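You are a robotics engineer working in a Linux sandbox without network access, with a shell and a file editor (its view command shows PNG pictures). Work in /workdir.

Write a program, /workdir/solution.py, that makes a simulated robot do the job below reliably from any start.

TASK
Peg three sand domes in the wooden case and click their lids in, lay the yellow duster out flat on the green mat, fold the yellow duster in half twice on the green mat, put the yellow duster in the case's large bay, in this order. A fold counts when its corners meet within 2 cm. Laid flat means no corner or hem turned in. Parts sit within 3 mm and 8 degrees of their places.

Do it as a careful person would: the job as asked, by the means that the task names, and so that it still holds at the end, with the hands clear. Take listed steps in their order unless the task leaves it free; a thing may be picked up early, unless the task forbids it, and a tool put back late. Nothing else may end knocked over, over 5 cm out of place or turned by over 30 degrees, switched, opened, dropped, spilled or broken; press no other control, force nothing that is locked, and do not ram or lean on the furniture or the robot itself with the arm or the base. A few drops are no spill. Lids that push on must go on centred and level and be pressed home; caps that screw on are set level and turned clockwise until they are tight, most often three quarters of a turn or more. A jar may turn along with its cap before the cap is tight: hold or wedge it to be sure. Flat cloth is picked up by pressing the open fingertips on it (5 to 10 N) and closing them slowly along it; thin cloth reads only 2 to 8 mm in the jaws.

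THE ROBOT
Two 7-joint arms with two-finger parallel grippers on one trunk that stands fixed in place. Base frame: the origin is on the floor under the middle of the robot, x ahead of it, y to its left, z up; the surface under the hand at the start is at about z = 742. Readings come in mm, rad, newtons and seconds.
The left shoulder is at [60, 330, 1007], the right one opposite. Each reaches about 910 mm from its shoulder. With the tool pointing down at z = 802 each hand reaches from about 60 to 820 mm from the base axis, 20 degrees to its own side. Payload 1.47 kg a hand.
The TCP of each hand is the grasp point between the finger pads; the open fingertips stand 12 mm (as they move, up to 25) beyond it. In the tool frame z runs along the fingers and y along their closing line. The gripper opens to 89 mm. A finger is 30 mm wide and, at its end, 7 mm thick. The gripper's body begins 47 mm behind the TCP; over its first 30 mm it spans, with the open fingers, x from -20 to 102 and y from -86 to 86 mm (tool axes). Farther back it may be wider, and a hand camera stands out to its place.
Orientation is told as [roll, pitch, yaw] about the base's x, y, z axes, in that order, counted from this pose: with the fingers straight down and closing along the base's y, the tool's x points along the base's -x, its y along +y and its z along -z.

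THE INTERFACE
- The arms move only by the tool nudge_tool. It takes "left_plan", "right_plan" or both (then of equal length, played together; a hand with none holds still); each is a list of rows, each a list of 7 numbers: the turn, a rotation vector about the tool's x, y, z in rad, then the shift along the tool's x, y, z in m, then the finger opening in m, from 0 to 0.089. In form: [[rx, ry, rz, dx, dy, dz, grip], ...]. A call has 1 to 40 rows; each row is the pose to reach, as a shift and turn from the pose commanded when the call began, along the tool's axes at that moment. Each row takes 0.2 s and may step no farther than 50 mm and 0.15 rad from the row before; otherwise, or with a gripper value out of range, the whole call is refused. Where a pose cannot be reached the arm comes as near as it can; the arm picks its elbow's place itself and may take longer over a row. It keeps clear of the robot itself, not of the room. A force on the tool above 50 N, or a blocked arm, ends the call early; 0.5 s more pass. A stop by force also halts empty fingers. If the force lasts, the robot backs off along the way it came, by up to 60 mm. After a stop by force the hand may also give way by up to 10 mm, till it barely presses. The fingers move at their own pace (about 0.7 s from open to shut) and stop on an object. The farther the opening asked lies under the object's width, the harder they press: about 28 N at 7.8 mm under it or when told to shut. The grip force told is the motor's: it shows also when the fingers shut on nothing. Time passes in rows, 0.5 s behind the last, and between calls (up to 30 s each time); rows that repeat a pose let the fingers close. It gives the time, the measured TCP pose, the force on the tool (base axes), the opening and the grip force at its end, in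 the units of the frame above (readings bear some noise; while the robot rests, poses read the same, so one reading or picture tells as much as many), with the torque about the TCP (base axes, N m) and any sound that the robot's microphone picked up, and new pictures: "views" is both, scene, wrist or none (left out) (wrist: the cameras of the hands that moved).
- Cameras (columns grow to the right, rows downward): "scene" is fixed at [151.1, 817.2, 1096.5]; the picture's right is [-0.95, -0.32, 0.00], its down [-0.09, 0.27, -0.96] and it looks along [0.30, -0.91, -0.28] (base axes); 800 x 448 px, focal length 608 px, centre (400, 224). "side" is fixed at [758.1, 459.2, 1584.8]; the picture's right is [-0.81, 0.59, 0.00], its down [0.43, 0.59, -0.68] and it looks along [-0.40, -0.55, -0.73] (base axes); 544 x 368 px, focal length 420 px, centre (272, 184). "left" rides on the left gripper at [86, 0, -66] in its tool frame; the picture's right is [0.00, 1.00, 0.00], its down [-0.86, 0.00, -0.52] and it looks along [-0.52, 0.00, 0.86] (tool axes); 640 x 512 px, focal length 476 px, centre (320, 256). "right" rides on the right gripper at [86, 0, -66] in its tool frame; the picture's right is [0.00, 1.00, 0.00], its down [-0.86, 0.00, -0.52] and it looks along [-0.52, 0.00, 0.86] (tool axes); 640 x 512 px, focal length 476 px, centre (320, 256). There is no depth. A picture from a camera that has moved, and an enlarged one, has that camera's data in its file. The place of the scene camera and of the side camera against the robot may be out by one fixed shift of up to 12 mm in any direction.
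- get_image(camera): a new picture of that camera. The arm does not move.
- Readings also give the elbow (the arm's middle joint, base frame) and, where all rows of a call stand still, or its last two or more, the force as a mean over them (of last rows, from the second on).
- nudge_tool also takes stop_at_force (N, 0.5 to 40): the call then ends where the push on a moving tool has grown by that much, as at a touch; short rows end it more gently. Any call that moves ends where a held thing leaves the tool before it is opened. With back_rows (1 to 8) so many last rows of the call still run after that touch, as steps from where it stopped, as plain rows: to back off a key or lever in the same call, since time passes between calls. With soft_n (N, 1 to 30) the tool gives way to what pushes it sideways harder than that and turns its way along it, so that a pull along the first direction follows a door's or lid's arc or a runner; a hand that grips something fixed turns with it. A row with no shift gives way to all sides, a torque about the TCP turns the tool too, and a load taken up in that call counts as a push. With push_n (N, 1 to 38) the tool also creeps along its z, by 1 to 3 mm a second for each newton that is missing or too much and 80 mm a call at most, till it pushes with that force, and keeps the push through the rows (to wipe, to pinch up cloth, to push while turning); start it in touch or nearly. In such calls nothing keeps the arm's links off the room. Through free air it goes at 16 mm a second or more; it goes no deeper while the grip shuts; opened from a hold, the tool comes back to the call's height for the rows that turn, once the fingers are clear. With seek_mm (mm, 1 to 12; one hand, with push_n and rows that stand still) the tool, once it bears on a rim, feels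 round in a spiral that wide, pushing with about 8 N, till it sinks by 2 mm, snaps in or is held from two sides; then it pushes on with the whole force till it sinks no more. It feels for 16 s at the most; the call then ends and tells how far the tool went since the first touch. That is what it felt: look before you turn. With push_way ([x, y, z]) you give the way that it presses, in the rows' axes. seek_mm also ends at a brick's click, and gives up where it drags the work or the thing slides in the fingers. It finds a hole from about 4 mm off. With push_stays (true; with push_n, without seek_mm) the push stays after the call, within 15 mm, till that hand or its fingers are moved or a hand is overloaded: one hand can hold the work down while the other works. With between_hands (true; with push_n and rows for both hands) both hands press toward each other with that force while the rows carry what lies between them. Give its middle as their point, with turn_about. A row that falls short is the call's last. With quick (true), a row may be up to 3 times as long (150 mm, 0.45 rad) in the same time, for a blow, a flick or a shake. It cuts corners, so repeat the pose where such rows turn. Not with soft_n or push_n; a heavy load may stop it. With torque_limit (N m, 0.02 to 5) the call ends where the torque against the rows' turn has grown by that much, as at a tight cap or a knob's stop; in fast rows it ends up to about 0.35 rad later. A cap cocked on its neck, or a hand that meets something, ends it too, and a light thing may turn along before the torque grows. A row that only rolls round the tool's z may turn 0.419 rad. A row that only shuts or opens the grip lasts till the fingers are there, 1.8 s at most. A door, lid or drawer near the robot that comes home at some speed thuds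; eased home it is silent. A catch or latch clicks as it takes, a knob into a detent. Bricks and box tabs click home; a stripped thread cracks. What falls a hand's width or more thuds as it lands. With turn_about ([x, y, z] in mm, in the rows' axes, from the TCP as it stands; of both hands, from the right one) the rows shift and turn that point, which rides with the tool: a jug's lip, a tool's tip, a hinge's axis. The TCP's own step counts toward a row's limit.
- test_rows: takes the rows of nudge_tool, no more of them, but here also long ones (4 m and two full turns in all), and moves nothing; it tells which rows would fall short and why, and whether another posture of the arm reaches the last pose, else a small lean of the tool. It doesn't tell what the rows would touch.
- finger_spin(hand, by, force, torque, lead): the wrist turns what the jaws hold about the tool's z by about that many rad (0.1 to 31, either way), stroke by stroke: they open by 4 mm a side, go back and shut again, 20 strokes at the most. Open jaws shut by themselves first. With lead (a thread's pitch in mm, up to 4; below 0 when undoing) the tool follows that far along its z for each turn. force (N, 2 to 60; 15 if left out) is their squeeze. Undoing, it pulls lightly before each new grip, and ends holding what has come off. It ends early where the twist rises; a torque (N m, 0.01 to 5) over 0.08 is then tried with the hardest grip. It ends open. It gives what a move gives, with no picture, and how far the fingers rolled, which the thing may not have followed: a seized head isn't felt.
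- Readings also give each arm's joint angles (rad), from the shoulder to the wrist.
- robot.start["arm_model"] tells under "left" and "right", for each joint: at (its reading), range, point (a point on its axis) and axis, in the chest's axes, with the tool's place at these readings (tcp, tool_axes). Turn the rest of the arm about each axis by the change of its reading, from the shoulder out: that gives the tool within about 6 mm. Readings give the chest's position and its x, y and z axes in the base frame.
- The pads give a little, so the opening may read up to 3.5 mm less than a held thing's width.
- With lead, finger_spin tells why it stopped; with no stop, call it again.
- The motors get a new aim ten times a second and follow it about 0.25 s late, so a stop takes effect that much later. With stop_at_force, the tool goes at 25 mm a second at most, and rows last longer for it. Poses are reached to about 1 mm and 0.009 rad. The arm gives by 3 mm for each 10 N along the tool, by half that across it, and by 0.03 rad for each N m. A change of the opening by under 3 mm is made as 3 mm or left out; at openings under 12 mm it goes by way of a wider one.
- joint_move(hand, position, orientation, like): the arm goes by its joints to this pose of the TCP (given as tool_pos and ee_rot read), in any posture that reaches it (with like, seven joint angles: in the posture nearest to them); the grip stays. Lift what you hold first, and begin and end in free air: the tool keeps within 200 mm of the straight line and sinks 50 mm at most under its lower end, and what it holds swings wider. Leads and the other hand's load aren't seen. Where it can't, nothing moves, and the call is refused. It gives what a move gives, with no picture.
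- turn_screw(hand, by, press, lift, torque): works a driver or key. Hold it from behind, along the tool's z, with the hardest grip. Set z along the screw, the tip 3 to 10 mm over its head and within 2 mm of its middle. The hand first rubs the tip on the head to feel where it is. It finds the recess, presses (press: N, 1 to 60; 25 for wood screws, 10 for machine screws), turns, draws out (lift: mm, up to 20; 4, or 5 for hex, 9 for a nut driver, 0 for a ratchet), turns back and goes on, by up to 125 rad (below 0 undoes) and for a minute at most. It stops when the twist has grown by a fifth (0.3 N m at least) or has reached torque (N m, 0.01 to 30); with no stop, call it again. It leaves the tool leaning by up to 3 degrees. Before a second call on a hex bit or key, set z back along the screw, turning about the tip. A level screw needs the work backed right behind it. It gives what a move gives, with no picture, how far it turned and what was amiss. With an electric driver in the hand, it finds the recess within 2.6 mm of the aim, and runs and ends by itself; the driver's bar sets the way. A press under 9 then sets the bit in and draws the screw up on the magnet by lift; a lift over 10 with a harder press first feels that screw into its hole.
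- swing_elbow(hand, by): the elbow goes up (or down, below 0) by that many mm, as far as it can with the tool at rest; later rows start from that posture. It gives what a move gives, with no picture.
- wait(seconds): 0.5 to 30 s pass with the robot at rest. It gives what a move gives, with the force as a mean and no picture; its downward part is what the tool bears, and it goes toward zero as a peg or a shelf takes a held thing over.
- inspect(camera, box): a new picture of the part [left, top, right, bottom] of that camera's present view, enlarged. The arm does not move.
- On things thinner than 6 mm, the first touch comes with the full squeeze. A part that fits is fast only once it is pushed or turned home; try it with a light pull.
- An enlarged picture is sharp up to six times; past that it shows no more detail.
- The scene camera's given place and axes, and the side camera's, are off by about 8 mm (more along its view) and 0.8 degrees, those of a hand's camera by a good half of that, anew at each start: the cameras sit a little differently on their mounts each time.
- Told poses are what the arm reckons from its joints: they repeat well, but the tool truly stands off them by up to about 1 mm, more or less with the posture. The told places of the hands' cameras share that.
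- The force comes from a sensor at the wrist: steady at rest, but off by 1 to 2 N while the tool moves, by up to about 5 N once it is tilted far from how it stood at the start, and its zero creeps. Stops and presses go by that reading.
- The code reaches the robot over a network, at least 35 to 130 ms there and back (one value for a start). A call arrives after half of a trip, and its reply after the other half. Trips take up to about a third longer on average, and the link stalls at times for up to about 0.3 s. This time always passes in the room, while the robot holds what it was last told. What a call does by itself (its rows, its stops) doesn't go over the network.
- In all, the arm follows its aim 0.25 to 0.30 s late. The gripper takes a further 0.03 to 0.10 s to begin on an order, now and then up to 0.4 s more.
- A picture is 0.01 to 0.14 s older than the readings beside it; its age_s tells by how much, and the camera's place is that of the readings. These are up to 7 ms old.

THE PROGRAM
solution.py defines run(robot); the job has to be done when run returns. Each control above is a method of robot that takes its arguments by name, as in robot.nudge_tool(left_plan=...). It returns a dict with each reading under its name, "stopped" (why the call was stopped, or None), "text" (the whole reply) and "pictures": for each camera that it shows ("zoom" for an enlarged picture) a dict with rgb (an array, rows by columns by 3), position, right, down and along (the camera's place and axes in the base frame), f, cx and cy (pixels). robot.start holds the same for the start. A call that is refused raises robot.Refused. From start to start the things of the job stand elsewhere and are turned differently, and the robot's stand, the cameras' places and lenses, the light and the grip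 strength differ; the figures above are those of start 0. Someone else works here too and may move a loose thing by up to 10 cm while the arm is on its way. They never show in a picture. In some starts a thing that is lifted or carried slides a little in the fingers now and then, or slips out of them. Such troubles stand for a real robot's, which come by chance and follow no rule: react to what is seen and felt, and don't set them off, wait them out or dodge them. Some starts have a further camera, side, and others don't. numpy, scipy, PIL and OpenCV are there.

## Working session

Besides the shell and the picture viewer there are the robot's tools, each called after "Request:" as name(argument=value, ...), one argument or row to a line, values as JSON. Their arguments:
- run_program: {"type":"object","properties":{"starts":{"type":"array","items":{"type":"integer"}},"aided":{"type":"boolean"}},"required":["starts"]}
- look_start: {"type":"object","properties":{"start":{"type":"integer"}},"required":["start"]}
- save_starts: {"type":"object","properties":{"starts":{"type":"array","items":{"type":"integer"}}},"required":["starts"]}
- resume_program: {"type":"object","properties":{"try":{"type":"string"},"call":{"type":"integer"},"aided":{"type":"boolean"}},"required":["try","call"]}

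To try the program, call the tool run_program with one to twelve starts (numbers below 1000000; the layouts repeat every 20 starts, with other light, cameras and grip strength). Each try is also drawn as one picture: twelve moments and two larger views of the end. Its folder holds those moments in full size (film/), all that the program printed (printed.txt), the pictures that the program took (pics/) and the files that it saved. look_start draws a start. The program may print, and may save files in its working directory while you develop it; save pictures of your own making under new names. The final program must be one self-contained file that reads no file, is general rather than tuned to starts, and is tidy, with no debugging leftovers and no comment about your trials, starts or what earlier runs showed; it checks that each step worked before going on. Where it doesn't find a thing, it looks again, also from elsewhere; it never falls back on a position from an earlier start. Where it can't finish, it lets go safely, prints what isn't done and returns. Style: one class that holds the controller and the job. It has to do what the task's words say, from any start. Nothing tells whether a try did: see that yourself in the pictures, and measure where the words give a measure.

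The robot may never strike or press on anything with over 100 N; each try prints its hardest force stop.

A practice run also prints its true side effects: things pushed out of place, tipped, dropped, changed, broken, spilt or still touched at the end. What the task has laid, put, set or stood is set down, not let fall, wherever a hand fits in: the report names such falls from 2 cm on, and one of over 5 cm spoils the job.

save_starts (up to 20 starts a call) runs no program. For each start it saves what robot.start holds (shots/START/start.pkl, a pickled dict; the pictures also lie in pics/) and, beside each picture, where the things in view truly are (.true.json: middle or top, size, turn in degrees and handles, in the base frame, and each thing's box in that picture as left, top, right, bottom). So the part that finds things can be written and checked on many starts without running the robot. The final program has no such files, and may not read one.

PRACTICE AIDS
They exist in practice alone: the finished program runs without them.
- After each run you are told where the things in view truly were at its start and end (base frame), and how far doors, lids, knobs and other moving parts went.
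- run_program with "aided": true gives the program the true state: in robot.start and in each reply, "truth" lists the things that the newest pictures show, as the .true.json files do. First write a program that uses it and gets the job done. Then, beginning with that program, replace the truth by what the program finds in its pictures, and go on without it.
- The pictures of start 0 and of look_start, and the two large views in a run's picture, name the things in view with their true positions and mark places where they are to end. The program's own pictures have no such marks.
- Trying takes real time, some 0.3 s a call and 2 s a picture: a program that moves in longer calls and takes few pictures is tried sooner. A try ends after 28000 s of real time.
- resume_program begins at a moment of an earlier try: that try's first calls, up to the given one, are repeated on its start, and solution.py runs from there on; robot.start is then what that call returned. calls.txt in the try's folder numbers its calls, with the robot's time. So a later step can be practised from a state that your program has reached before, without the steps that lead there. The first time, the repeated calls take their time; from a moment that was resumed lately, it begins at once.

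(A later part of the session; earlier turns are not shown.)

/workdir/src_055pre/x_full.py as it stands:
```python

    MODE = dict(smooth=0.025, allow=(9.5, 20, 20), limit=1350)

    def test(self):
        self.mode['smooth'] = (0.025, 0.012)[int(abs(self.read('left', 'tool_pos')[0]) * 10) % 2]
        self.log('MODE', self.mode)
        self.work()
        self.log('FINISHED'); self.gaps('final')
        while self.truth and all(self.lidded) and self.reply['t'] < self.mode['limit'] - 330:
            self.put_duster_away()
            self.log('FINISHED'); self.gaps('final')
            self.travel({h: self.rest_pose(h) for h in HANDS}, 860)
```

```bash
cd /workdir; cat src/d_1parts.py src/f_job.py
```

```text
    # ------------------------------------------------------------------ domes and lids: taking them up

    def clearance(self, points):
        """How far points lie from the mat, the board, and the case with its pegs and pegged domes."""
        z, (x, y) = points[..., 2], np.moveaxis(local(points, self.case), -1, 0)
        bays = np.minimum(*(outside(abs(x - middle) - half, abs(y) - BAY_HALF, CASE_FLOOR - z)
                            for middle, half in ((BAY_OFFSET, BAY_HALF), (PEG_OFFSET, PEG_BAY_HALF))))
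        gaps = [z - TABLE, np.maximum(outside(abs(x) - CASE_HALF[0], abs(y) - CASE_HALF[1], z - CASE_TOP), -bays)]
        for row, pegged in zip(PEG_ROW, self.pegged):
            radius, top = (21, DOME.seat + DOME.foot) if pegged else (PEG.radius, PEG_TOP)
            gaps.append(outside(np.hypot(x - PEG_OFFSET, y - row) - radius, z - top))
        if self.board is not None:
            gaps.append(outside(*np.moveaxis(abs(local(points, self.board)) - BOARD_HALF, -1, 0), z - BOARD_TOP))
        return np.min(gaps, 0)

    def crowding(self, points, but):
        """How far points lie from the loose things, all but the one at this place."""
        gaps = [np.full(points.shape[:-1], 99.0)]
        for solid in (DOME, LID):
            gaps += [norm(points - p) - 1.3 * solid.radius for p in self.loose[solid.kind] if norm(p - but) > solid.radius + 8]
        return np.min(gaps, 0)

    def look_at(self, aim, tilt):
        """Takes the left camera to where it sees a thing from above, or that much aslant, with nothing in the way."""
        easy, options = self.easy_yaw('left', aim), []
        for yaw in easy + np.arange(-6, 7) * 0.42:
            place, attitude = self.view_pose('left', aim, 170 if tilt else 220, yaw, tilt)
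            eye = unit(place + axes_of(attitude) @ CAMERA - aim)
            sight = aim + np.linspace(12, 60, 13)[:, None] * eye
            room = min(self.clearance(sight).min(), self.crowding(sight, aim).min(), LID.radius + 3)
            options.append((0.5 * abs(yaw - easy) + 0.5 * abs(yaw - self.attitude['left'][0]) + 12 * abs(np.arccos(eye[2]) - tilt)
                            - room + self.misfit('left', place[None], attitude[None])[0], place, attitude))
        self.travel({'left': (*min(options, key=lambda option: option[0])[1:], 89)}, 830)

    def examine(self, solid, guess):
        """The pose of a dome or lid near guess, from a look from above and one aslant; None if there is none."""
        reach = 0.5 * solid.radius + 8
        self.look_at(guess, 0)
        wide = self.picture('left')
        self.case = self.refine_box(wide, CASE_HALF, CASE_TOP, self.case)
        if self.board is not None:
            self.board = self.refine_box(wide, BOARD_HALF, BOARD_TOP, self.board)
        pics = [self.zoom('left', guess, 1.2 * solid.radius + reach)]
        part = self.fit(solid, pics, guess, reach)
        self.tell('top', part)  #dbg
        if part.match < 0.3:
            return None
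        guess = on_plane(pics[0], project(pics[0], part.centre), guess[2])
        self.look_at(guess, CAMERA_TILT)
        pics.append(self.zoom('left', guess, 1.2 * solid.radius + 9))
        part = self.fit(solid, pics, guess, 7)
        self.tell('both', part)  #dbg
        gap = self.clearance(part.centre - UP * solid.foot)
        if part.tilt < 0.06 and abs(gap) < 2:
            part.centre = part.centre - UP * gap
        return part if part.match > 0.42 else None

    def plan_grasp(self, part):
        """How the fingers can close on a part: along its axis if it stands, else from straight above, and then best
        across its axis, with the part at the pads' corner over which the hand will tip to stand it up.
        The hand leans only as far as the arm needs it to."""
        solid, stands = part.solid, part.tilt < 0.5
        easy = self.easy_yaw('left', part.centre)
        shape = np.r_[finger_points(solid.opening), finger_points(solid.width)]
        yaws, offsets, depths = np.array(list(itertools.product(
            easy + wrap(self.case[2] - easy, np.pi / 32) + np.arange(-27, 28) * np.pi / 32,
            np.linspace(-1, 1, 9) * (9.0 if solid is LID else 4), solid.depths if stands else (5.6, 4.9, 4.2, 3.5)))).T
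        cost = 0.15 * abs(yaws - easy) + 0.9 * (depths.max() - depths)
        if stands:
            cost += 0.1 * abs(offsets)
        else:
            askew = abs(wrap(yaws + np.pi - bearing(part.axis)))
            cost += np.minimum(3 * askew + 0.6 * (offsets - offsets.min()), 4 + 0.1 * abs(offsets))
        for pitch, inward in ((0, 0), (0.1, 0), (-0.1, 0), (0, 0.06), (0.2, 0), (-0.2, 0), (0, 0.12), (0.3, 0), (-0.3, 0), (0.45, 0)):
            attitudes = np.c_[yaws, pitch * heading(yaws).T + inward * heading(easy) - unit(part.axis[:2]) * part.tilt * stands]
            axes = axes_of(attitudes)
            places = part.centre - offsets[:, None] * axes[..., 0] + (depths - tip_length(solid.width))[:, None] * axes[..., 2]
            reached = np.flatnonzero(self.misfit('left', places, attitudes, 145) == 0)
            points = places[reached, None] + shape @ axes[reached].transpose(0, 2, 1)
            gaps = self.clearance(points).min(1)
            if (gaps > 0.5).any():
                crowded = np.maximum(8 - self.crowding(points, part.centre).min(1), 0)
                k = reached[np.argmin(cost[reached] + 0.6 * np.maximum(3.5 - gaps, 0) + 0.3 * crowded + 100 * (gaps <= 0.5))]
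                ways = [axes[k] @ [aside, 0, -2 * solid.foot - 18] for aside in (0, 3, -3, 6, -6)]
                rooms = [min(self.clearance(places[k] + np.linspace(0.15, 1, 9)[:, None, None] * way + shape @ axes[k].T).min(), 4)
                         for way in ways]
                self.log('grasp yaw %.2f pitch %.2f %.2f off %.1f depth %.1f gap %.1f cost %.1f' % (yaws[k], pitch, inward, offsets[k], depths[k], gaps[reached == k][0], cost[k]), np.round(rooms, 1))  #dbg
                return SimpleNamespace(place=places[k], attitude=attitudes[k], way=ways[np.argmax(rooms)], room=max(rooms))
        return None

    def make_room(self, part):
        """Pushes the board a little away from a part that lies close beside it; tells whether it did."""
        if self.board is None or self.board_pushes > 2:
            return False
        beside = local(part.centre, self.board)
        if not 0 < outside(*(abs(beside) - BOARD_HALF)) < 32:
            return False
        across = np.argmax(abs(beside) - BOARD_HALF)
        out, along = np.eye(2)[across] * np.sign(beside[across]), np.eye(2)[1 - across]
        easy = self.easy_yaw('left', part.centre)
        attitude = np.array([easy + wrap(self.board[2] + bearing(along) - easy, np.pi), 0, 0])
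        for share in sorted(np.linspace(-0.8, 0.8, 17), key=abs):
            start, end = (at(placed(BOARD_HALF * (out + share * along) + out * off, self.board), TABLE + 2.5) + FINGERTIP
                          for off in (10, -4))
            points = start + finger_points(0) @ axes_of(attitude).T
            if (min(self.clearance(points).min(), self.crowding(points, part.centre).min(), norm(points - part.centre).min() - 11) > 1.5
                    and self.misfit('left', start[None], attitude[None], 145)[0] < 10):
                self.board_pushes += 1
                self.travel({'left': (start + UP * 35, attitude, 0)}, 830)
                if not self.feel(start, 5):
                    self.feel(end, 12)
                    self.shift(['left'], 3 * unit(start - end))
                self.shift(['left'], UP * 60)
                return True
        return False

    def feel(self, place, force, step=5):
        """Moves the left hand slowly to a place; tells whether it met something on the way."""
        self.play({'left': [(place, None, None)]}, step=step, stop_at_force=force)
        return bool(self.reply['stopped'])

    def take(self, part, grasp):
        solid, axes = part.solid, axes_of(grasp.attitude)
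        self.travel({'left': (grasp.place + grasp.way + UP * 8, grasp.attitude, solid.opening)}, 830)
        self.play({'left': [(grasp.place + grasp.way, None, None)]}, hold=1)
        if self.feel(grasp.place, 6) and norm(self.place['left'] - grasp.place) > 1.7:
            raise Trouble(f'the fingers met something beside a {solid.kind}')
        self.play({'left': [(None, None, solid.width + 3), (None, None, solid.width - 1), (None, None, solid.width - 8)]}, hold=2)
        self.say('gripped %s' % np.round(self.read('left', 'tool_pos') - grasp.place, 1), ['left'])  #dbg
        if self.read('left', 'width') < solid.width - 5 or self.read('left', 'finger_force') < 4:
            raise Trouble(f'the fingers missed a {solid.kind}')
        offset = (part.centre - self.read('left', 'tool_pos')) @ axes * [1, 0, 1]
        self.held = SimpleNamespace(solid=solid, offset=offset, taken=offset, axis=part.axis @ axes)
        self.play({'left': [(self.place['left'] + unit(grasp.way) * 14, None, None)]}, step=7)
        self.play({'left': [(at(self.place['left'], CARRY_HEIGHT), None, None)]}, step=25)

    def holding_pose(self, centre, yaw):
        """The tool's pose that has the held part upright at centre."""
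        axes = axes_of([yaw, 0, 0])
        axis = axes @ self.held.axis
        axes = Rotation.from_rotvec(unit(np.cross(axis, UP)) * np.arccos(np.clip(axis[2], -1, 1))).as_matrix() @ axes
        return centre - axes @ self.held.offset, attitude_of(axes, yaw)

    def set_down(self):
        """Sets the held part on bare mat, as nearly upright as the hand can tip it."""
        held, here = self.held, self.place['left']
        free = self.free[self.free[:, 0] > self.mat[0] + 100] if len(self.free) > 9 else np.array([at(here, TABLE)])
        spot = free[np.argmin(norm(free - here) + 9 * np.maximum(abs(norm((free - self.shoulder['left'])[:, :2]) - 440) - 130, 0))]
        easy = self.easy_yaw('left', spot)
        yaws, tips = np.array(list(itertools.product(easy + np.arange(-13, 14) * 0.2, np.arange(-3, 23) * 0.05))).T
        attitudes = np.c_[yaws, -tips[:, None] * heading(yaws).T]
        axes = axes_of(attitudes)
        rise = (axes @ held.axis)[:, 2]
        radii, heights = np.concatenate(held.solid.parts).T
        under = (np.outer(np.sqrt(1 - np.minimum(rise ** 2, 1)), radii) - np.outer(rise, heights)).max(1)
        fingers = -((finger_points(held.solid.width) - held.offset) @ axes.transpose(0, 2, 1))[..., 2].min(1)
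        places = spot + UP * np.maximum(under, fingers)[:, None] - axes @ held.offset
        k = np.argmin(np.arccos(np.clip(rise, -1, 1)) + 0.2 * np.maximum(fingers - under, 0) + 0.03 * abs(yaws - easy)
                      + self.misfit('left', places, attitudes))
        self.log('set down at', np.round(spot), 'yaw %.2f tip %.2f tilt %.2f drop %.1f' % (yaws[k], tips[k], np.arccos(min(rise[k], 1)), fingers[k] - under[k]))  #dbg
        middle, level = places[k] + axes[k] @ held.offset + UP * 14, attitudes[k] * [1, 0, 0]
        self.carry(middle + UP * 10 - axes_of(level) @ held.offset, level)
        self.play({'left': [(middle - axes_of(o) @ held.offset, o, None) for o in np.linspace(level, attitudes[k], 4)[1:]]}, hold=1)
        self.feel(places[k], 3)
        self.drop_hold()

    def carry(self, place, attitude):
        """Takes the held part to a pose, gently and over all that stands on the table."""
        start = self.place['left']
        height = max(start[2], place[2], CARRY_HEIGHT)
        self.play({'left': [(at(start, height), None, None), (at(place, height), attitude, None), (place, None, None)]}, step=35, hold=1)

    def drop_hold(self, spare=8.0):
        """Opens the fingers a little round the held part and draws them off it."""
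        solid, self.held = self.held.solid, None
        self.play({'left': [(None, None, solid.width + w) for w in (-2, 2, spare)]}, hold=2)
        self.shift(['left'], UP * (2 * solid.foot + 8), step=10)
        self.shift(['left'], UP * 35)

    # ------------------------------------------------------------------ domes and lids: putting them in

    def aim_at(self, target, place, gap):
        """Holds the part upright at a gap over a target, and looks at both until they are in line.
        Gives the place of the target's top, and the tool's pose that has the part's foot on it."""
        held, easy = self.held, self.easy_yaw('left', place)
        yaw = easy + wrap(self.case[2] - easy, np.pi)
        for look in range(4):
            top = place + UP * target.parts[-1][-1, 1]
            pose = self.holding_pose(top + UP * (gap + held.solid.foot), yaw)
            if norm(pose[1][1:]) > held.solid.slant:
                raise Trouble(f'the {held.solid.kind} sits askew in the fingers')
            if not look:
                self.carry(*pose)
            elif norm(pose[0] - self.place['left']) < 2.5 and norm(pose[1] - self.attitude['left']) < 0.06:
                return top, pose[0] - UP * gap, pose[1]
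            else:
                self.play({'left': [(*pose, None)]}, hold=1)
            here, axes = self.read('left', 'tool_pos'), self.tool_axes('left')
            centre, axis = here + axes @ held.offset, axes @ held.axis
            pics = [self.zoom('left', centre, 1.2 * held.solid.radius + 5)]
            part = self.refine(held.solid, pics, centre, axis, 0.7, 0.1)
            slid = self.fit(held.solid, pics, centre, 6, 0.7, axis)
            self.tell('held %s' % np.round((part.centre - here) @ axes - held.offset, 1), part); self.tell('slid', slid)  #dbg
            part = slid if slid.score > 1.15 * part.score + 3 else part
            seen = self.fit_upright(target, [self.zoom('left', place, 1.2 * target.radius + 9)], place, 7)
            self.tell('target %s' % np.round(seen.centre - place, 1), seen)  #dbg
            if part.match < 0.25 or seen.match < 0.28:
                raise Trouble(f'the {held.solid.kind} or its place is not where it should be')
            held.offset, held.axis, place = (part.centre - here) @ axes, part.axis @ axes, at(seen.centre, place[2])
        raise Trouble(f'the {held.solid.kind} does not come in line')

    def insert(self, target, place, gap, depth, enough):
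        """Lowers the held part onto or into a target, by that depth if it will go, and at least far enough.
        Where it bears on the rim, it is lifted and aimed again, a hair aside from the third time on. The camera
        is unsure of the part's height in the fingers, so the height at which it was taken counts too."""
        for attempt in range(5):
            top, touch, attitude = self.aim_at(target, place, gap)
            touch = touch + at(0.5 * (attempt > 1) * heading(2.1 * attempt), 0)
            for height in (12, 8, 5, 3):
                self.play({'left': [(touch + UP * height, attitude, None)]}, step=18, hold=1)
                self.log('  line', np.round(self.read('left', 'tool_pos') - touch, 2))  #dbg
            self.feel(touch - UP * depth, 4, step=1.5)
            self.say('in %s' % np.round(self.read('left', 'tool_pos') - touch, 1), ['left'])  #dbg
            risen = np.clip(self.held.taken[2] - self.held.offset[2], 0, 1.2)
            if touch[2] + risen - self.read('left', 'tool_pos')[2] > enough:
                return
            self.shift(['left'], UP * 15, step=8)
            place = at(top, place[2])
        raise Trouble(f'a {self.held.solid.kind} does not go in')

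    def peg_dome(self, k):
        self.insert(PEG, self.peg(k), 55, PEG_TOP - CASE_FLOOR, 3.5)
        self.shift(['left'], 0, push_n=4, hold=4)
        self.drop_hold(7)
        seat, pics = at(self.peg(k), DOME.seat), []
        for tilt in (CAMERA_TILT, 0):
            self.look_at(seat + UP * DOME.foot, tilt)
            pics.append(self.zoom('left', seat, 38))
        dome = self.fit(DOME, pics, seat, 6, 0.5)
        self.tell('seat %s' % np.round(dome.centre - seat, 1), dome)  #dbg
        self.pegged[k] = dome.match > 0.3 and dome.tilt < 0.08 and norm(dome.centre[:2] - seat[:2]) < 8 and abs(dome.centre[2] - seat[2]) < 4

    def lid_in_collar(self, k):
        """The place of the lid in this peg's dome, once home; None if the collar shows empty."""
        seat = at(self.peg(k), DOME.seat)
        self.look_at(seat + UP * DOME.foot, 0)
        pic = self.zoom('left', seat, 34)
        collar = at(self.fit_upright(DOME, [pic], seat, 7).centre, LID.seat)
        rings = collar + np.c_[heading(np.arange(24) * np.pi / 12).T, np.zeros(24)] * np.array([3.5, 7.2, 11.5])[:, None, None]
        inside, rim, around = cv2.remap(pic['rgb'][..., 1], project(pic, rings).astype(np.float32), None, cv2.INTER_LINEAR)
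        self.log('collar', np.round(collar, 1), np.percentile(inside, 30), np.median(rim), around.max())  #dbg
        return collar if np.percentile(inside, 30) > 0.65 * np.median(rim) > around.max() else None

    def click_lid(self, k):
        """Sets the held lid in the collar and presses it with the shut fingertips, harder each time, until it snaps.
        The arm gives outward under a push, so the hand draws inward by as much. A lid that will not snap is cocked,
        and has to be taken out again."""
        snaps = self.snaps
        self.insert(DOME, at(self.peg(k), DOME.seat), 26, 2.6, 1.3)
        self.drop_hold()
        home = False
        for force in (10, 16, 22, 0):
            lid = self.lid_in_collar(k)
            if lid is None or home or not force:
                break
            handle, easy = lid + UP * LID_HANDLE + FINGERTIP, self.easy_yaw('left', lid)
            self.travel({'left': (handle + UP * 25, np.array([easy, 0, 0]), 0)})
            self.shift(['left'], -UP * 19, step=10, hold=1)
            self.feel(handle - UP * 2, 2, step=2)
            self.say('on handle %.1f' % (self.read('left', 'tool_pos')[2] - handle[2]), ['left'])  #dbg
            self.shift(['left'], at(0.12 * force * heading(easy), 0), push_n=force, step=0.4, hold=4)
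            self.say('pressed %.1f' % (self.read('left', 'tool_pos')[2] - handle[2]), ['left'])  #dbg
            height = self.read('left', 'tool_pos')[2] - handle[2]
            home = abs(height) < 2.5 and (self.snaps > snaps or force > 20 and height < -0.5)
            self.shift(['left'], UP * 30, step=15)
        self.lidded[k] = bool(home and lid is not None)
        self.cocked = [] if home or lid is None else [lid + UP * 3]

    def next_part(self, solid):
        """Examines the likely places, those that misled before last, until a dome or lid shows."""
        for guess in sorted(self.loose[solid.kind], key=lambda p: sum(norm(p - q) < 8 for q in self.mistaken))[:5]:
            part = self.examine(solid, guess)
            if part:
                part.guess = guess
                return part
            self.mistaken.append(guess)
        return None

    def fit_parts(self, solid, done, put_in):
        """Brings a dome or a lid to each peg where it is not yet done."""
        unseen = 0
        for _ in range(20):
            if all(done) or unseen > 7:
                break
            try:
                self.look_over(unseen)
                part = self.next_part(solid)
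                if part is None:
                    unseen += 1
                    continue
                grasp = self.plan_grasp(part)
                if (grasp is None or grasp.room < 2.5) and self.make_room(part):
                    continue
                if grasp is None:
                    self.mistaken.append(part.guess)
                    unseen += 1
                    continue
                self.take(part, grasp)
                self.cocked = [p for p in self.cocked if p is not part.guess]
                if part.tilt < 0.5:
                    put_in(done.index(False))
                else:
                    self.set_down()
            except Trouble as trouble:
                self.log('TROUBLE', trouble)  #dbg
                self.recover()
        if not all(done):
            raise Trouble(f'{sum(map(bool, done))} of 3 {solid.kind}s are in place')

    def recover(self):
        """Frees the left hand: it backs off, and sets down what it still holds."""
        for _ in range(3):
            try:
                if self.held and self.read('left', 'width') < self.held.solid.width - 5:
                    self.held = None
                if not self.held:
                    self.shift(['left'], 0, grip=min(self.read('left', 'width') + 6, 89), hold=1)
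                self.lift(['left'], max(850 - self.place['left'][2], 5))
                if self.held:
                    self.set_down()
                return
            except Trouble as trouble:
                self.log('TROUBLE again', trouble)  #dbg
                self.free = self.free[norm(self.free - self.fingertip('left') * [1, 1, 0] - UP * TABLE) > 60]
        raise Trouble('the left hand cannot be freed')

    # ------------------------------------------------------------------ the job

    def work(self):
        """Takes the steps in their order, as far as they succeed, and ends with the hands clear."""
        steps = [('find the mat and the case', self.survey),
                 ('peg the domes', lambda: self.fit_parts(DOME, self.pegged, self.peg_dome)),
                 ('click the lids in', lambda: self.fit_parts(LID, self.lidded, self.click_lid)),
                 ('flatten, fold and stow the duster', self.put_duster_away)]
        for k, (_, step) in enumerate(steps):
            try:
                self.log('STEP', _)  #dbg
                step()
            except Trouble as trouble:
                print(f'Not done: {"; ".join(name for name, _ in steps[k:])} ({trouble}).')
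                break
        else:
            print('Done: the domes are pegged, their lids are in, and the folded duster lies in the large bay.')
        if self.near_x is not None:
            with suppress(Trouble):
                self.travel({h: self.rest_pose(h) for h in HANDS}, 860)
```

```bash
cd /workdir; cat src/z_debug.py src/x_full.py src/x_res.py src/x_parts.py src/x_run.py; head -c 600 src/y_state.py; cat tools/state.py tools/ed.py tools/rs.sh
```

```text
    def log(self, *a, **k):
        print('%6.1f' % self.reply["t"], *a, flush=True, **k)
    def notes(self):
        return [l[:100] for l in self.reply['text'].split('\n') if not l.startswith(('hardest', 'left_', 'right_', 'chest', 't:', 'truth', 'stops so', 'hardest', 'left joints', 'right joints', 'stopped in'))]
    def say(self, tag, hands):
        self.log(tag, ' | '.join('%s %s o%s F%s w%s ff%s' % (h[0], self.read(h, 'tool_pos').tolist(), np.round(self.attitude[h], 2).tolist(), self.read(h, 'wrist_force').tolist(), self.read(h, 'width'), self.read(h, 'finger_force')) for h in hands), *self.notes())
    def watch(self):
        r = self.reply
        if r['t'] > self.mode.get('limit', 1e9): raise KeyError('time limit')
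        with open('track.txt', 'a') as f:
            f.write(json.dumps({k: (np.asarray(v).tolist() if k != 'text' else [l for l in v.split('\n') if not l.startswith(('left_', 'right_', 'chest', 't:', 'truth'))]) for k, v in r.items() if k not in ('pictures', 'truth')}) + '\n')
        if r['stopped'] and 'as much as was asked' not in r['stopped']: self.log('STOPPED', r['stopped'], self.notes())
    def keep(self, pic, hand):
        import sys
        f, zoom = sys._getframe(2), ''
        if f.f_code.co_name == 'zoom': f, zoom = f.f_back, 'z'
        while f.f_code.co_name in ('<listcomp>', '<dictcomp>', 'outline_seen', 'look_down'): f = f.f_back
        who = f.f_code.co_name
        if who == 'true_corners' or (self.tag == '' and not self.mode.get('all')): return
        self.shots += 1
        name = 'p%03d_%s%s_%s' % (self.shots, zoom, self.tag + ('' if who in ('find_duster', 'folded', 'look_in_case') else '-' + who), hand)
        Image.fromarray(np.asarray(pic['rgb'])).save(name + '.png')
        d = {k: np.asarray(v).tolist() for k, v in pic.items() if k not in ('rgb', 'soft')}; d['truth'] = self.truth; d['t'] = self.reply['t']
        if name.endswith('_right'): self.log('PIC', name)
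        json.dump(d, open(name + '.json', 'w'))
    def thing(self, name):
        found = [t for t in self.truth or [] if t['name'] == name]
        return found[0] if found else None
    def cloth_truth(self):
        d = self.thing('yellow duster')
        if d:
            c = np.array(d['own_corners'])
            self.log('  TRUE corners', np.round(c).astype(int).tolist(), 'open', d['lies_open'], 'top', d['top_z'], 'dist', [int(norm(c[i] - c[j])) for i, j in ((0, 1), (1, 2), (2, 3), (3, 0), (0, 2), (1, 3))])


    def tell(self, tag, part):
        near = [t for t in self.truth or [] if t['name'].endswith(part.solid.kind)]
        t = min(near, key=lambda t: norm(t['centre'] - part.centre)) if near else None
        self.log(tag, part.solid.kind, np.round(part.centre, 1), 'tilt %.1f az %.2f match %.2f score %.0f' % (np.degrees(part.tilt), bearing(part.axis), part.match, part.score), 'true %s %s' % (t['centre'], t['tilt']) if t and tag[:3] in ('top', 'bot') else '')

    def show(self, name):
        shape = self.find_duster(name); q = self.square_of(shape)
        self.log('SHAPE', name, 'area', round(shape.area), q and ('sides', np.round(q.sides).tolist(), 'wavy', round(q.wavy), 'blunt', np.round(q.blunt).tolist(), 'skew', round(q.skew)))
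        return q

    def setup(self, name):
        s = self.STATES[name]
        self.mounts = dict(zip(HANDS, np.array(s['cal']).reshape(2, 6)))
        self.mat, self.near_x, self.case = np.array(s['mat']), s['near'], np.array(s['case'])
        self.wall, self.left_y = self.mat[1] - 30, self.case[1] - 170

    def peek(self, aim, half, name, camera='scene'):
        if not hasattr(self, 'fixed'):
            self.fixed = {k: np.array(v) for k, v in self.robot.get_image(camera=camera)['pictures'][camera].items() if k in ('position', 'right', 'down', 'along', 'f', 'cx', 'cy')}
        c = project(self.fixed, aim); size = np.array([1.5, 1]) * half * self.fixed['f'] / norm(aim - self.fixed['position'])
        c = np.clip(c, size, np.array([800, 448]) - size)
        told = self.robot.inspect(camera=camera, box=[int(v) for v in (*(c - size), *(c + size))])['pictures']['zoom']
        self.shots += 1
        Image.fromarray(np.asarray(told['rgb'])).save('p%02d_%s.png' % (self.shots, name))

    def true_corners(self, tag):
        if not self.truth: return
        self.picture('right')
        if not self.thing('yellow duster'): return
        c = np.array(self.thing('yellow duster')['own_corners'])
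        self.log('  TRUE', tag, np.round(c - UP * TABLE).astype(int).tolist())
        return c

    def gaps(self, tag):
        d = self.thing('yellow duster')
        if d:
            c = np.array(d['own_corners']); dist = norm(c[:, None] - c)
            self.log('GAPS', tag, np.round(c - [*c[:, :2].mean(0), TABLE]).astype(int).tolist(), 'near', np.round(np.sort(dist, 1)[:, 1]).tolist(), 'max %.0f' % dist.max())


    MODE = dict(allow=(9.5, 20, 20), limit=1350, bite=35)

    def test(self):
        self.log('MODE', self.mode)
        self.work()
        self.log('FINISHED'); self.gaps('final')
        while self.truth and all(self.lidded) and self.reply['t'] < self.mode['limit'] - 400:
            self.put_duster_away()
            self.log('FINISHED'); self.gaps('final')
            self.travel({h: self.rest_pose(h) for h in HANDS}, 860)

    MODE = dict(state='046_start104', allow=(9.5, 20, 20), bite=35)

    def test(self):
        self.setup(self.mode['state'])
        for h in HANDS: self.picture(h)
        self.tag = 'fold1'
        square = self.square_of(self.find_duster())
        size = DUSTER[::1 if self.hem_of(square, np.array([0, 1.0])).breadth < SIDE else -1]
        square = self.finish_fold(size / [1, 2], 8.5)
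        self.tag = 'raw'
        self.second_fold(square)
        self.slide(self.folded(self.find_duster(), size / 2, 40))
        self.tag = 'slid'
        self.iron_corners(self.folded(self.find_duster(), size / 2, 40), HANDS)
        self.tag = 'fold2'
        square = self.folded(self.find_duster(), size / 2, 30)
        self.tag = 'bay0'
        self.stow(square)
        self.iron_corners(self.duster_in_bay(size / 2, 40), ['left'])
        self.tag = 'bay'
        self.duster_in_bay(size / 2, 30)

    def test(self):
        self.mode = dict(parts=7)
        self.survey()
        self.log('domes', self.fit_parts(DOME, self.pegged, self.peg_dome))
        if all(self.pegged): self.log('lids', self.fit_parts(LID, self.lidded, self.click_lid))
        self.travel({h: self.rest_pose(h) for h in HANDS}, 860)


def run(robot):
    import traceback, io, contextlib
    job = Job(robot)
    with open('log.txt', 'w') as f, contextlib.redirect_stdout(f):
        try:
            job.test()
        except Exception:
            print(traceback.format_exc())
    print('real %.0f' % (time.time() - job.t0), job.pegged, job.lidded)


def run(robot):
    import traceback, io, contextlib
    if 'arm_model' not in robot.start:
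        print('no model', list(robot.start)); robot.start['arm_model'] = Job.MODEL
    job = Job(robot)
    with open('log.txt', 'w') as f, contextlib.redirect_stdout(f):
        try:
            job.test()
        except Exception:
            print(traceback.format_exc())
    print('real %.0f' % (time.time() - job.t0))
    STATES = {'046_start104': {'cal': [-3.3, -0.1, 0.7, 1.7, -5.8, -4.1, 4.4, -4.6, 1.9, 3.7, 4.8, 11.9], 'mat': [191.0, -601.0], 'near': 330.0, 'case': [388.44, 50.06, -0.0]}, '047_start125': {'cal': [1.7, -4.8, 2.4, 5.9, 9.5, 6.9, -2.3, -2.1, -2.6, -6.0, 3.8, 8.5], 'mat': [293.0, -507.0], 'near': 371.29908266528423, 'case': [489.25, 149.08, 0.0]}, '046_start116': {'cal': [2.0, 2.0, 0.5, -1.0, 3.0, 2.0, -0.2, -0.2, -0.2, -2.0, 0.2, 5.5], 'mat': [302.0, -507.0], 'near': 371.4658321975007, 'case': [491.03, 150.47, 0.0]}, '047_start133': {'cal': [5.9, -3.5, 5.5, -0.2, 1.2, 7.3, -2.3, -2.0, 2.7, import sys,re,ast
src=open('/workdir/src/y_state.py').read().split('\n')
S={}
for name in sys.argv[1:]:
    log=open(f'/workdir/runs/{name}/log.txt').read()
    cal=ast.literal_eval(re.search(r'CAL (\[.*?\])',log).group(1))[:12]
    m=re.search(r'mat \[\s*(\S+)\s+(\S+)\] near (\S+)',log)
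    case=ast.literal_eval(re.search(r'OVER case (\[.*?\])',log).group(1))
    S[name]=dict(cal=cal,mat=[float(m.group(1)),float(m.group(2))],near=float(m.group(3)),case=case)
    t=float(re.findall(r'(\S+) GAPS fold1',log)[0])
    calls=[l for l in open(f'/workdir/runs/{name}/calls.txt') if abs(float(l.split()[1])-t)<1.0]
    print(name,t,calls)
src[0]='    STATES = '+repr(S)
open('/workdir/src/y_state.py','w').write('\n'.join(src))
import re
def sub(f,a,b):
    f='/workdir/src/'+f; s=open(f).read(); assert s.count(a)==1,(f,a,s.count(a)); open(f,'w').write(s.replace(a,b))
def meth(f,name,new):
    f='/workdir/src/'+f; s=open(f).read()
    m=re.search(r'(    @staticmethod\n)?    def '+name+r'\(.*?(?=\n    def |\n    @static|\n    # ---|\Z)',s,re.S); assert m,name
    open(f,'w').write(s[:m.start()]+new.strip('\n')+'\n'+s[m.end():] if new else s[:m.start()]+s[m.end()+1:])
#!/bin/bash
d=$(ls -d /workdir/runs/* | tail -1); echo $d
grep -v "PIC\|press\|worked\|shut\|lifted\|elbow\|stance\|TRUE corners\|TRUE freed\|TRUE ironed\|joints off" $d/log.txt | cut -c1-200
```

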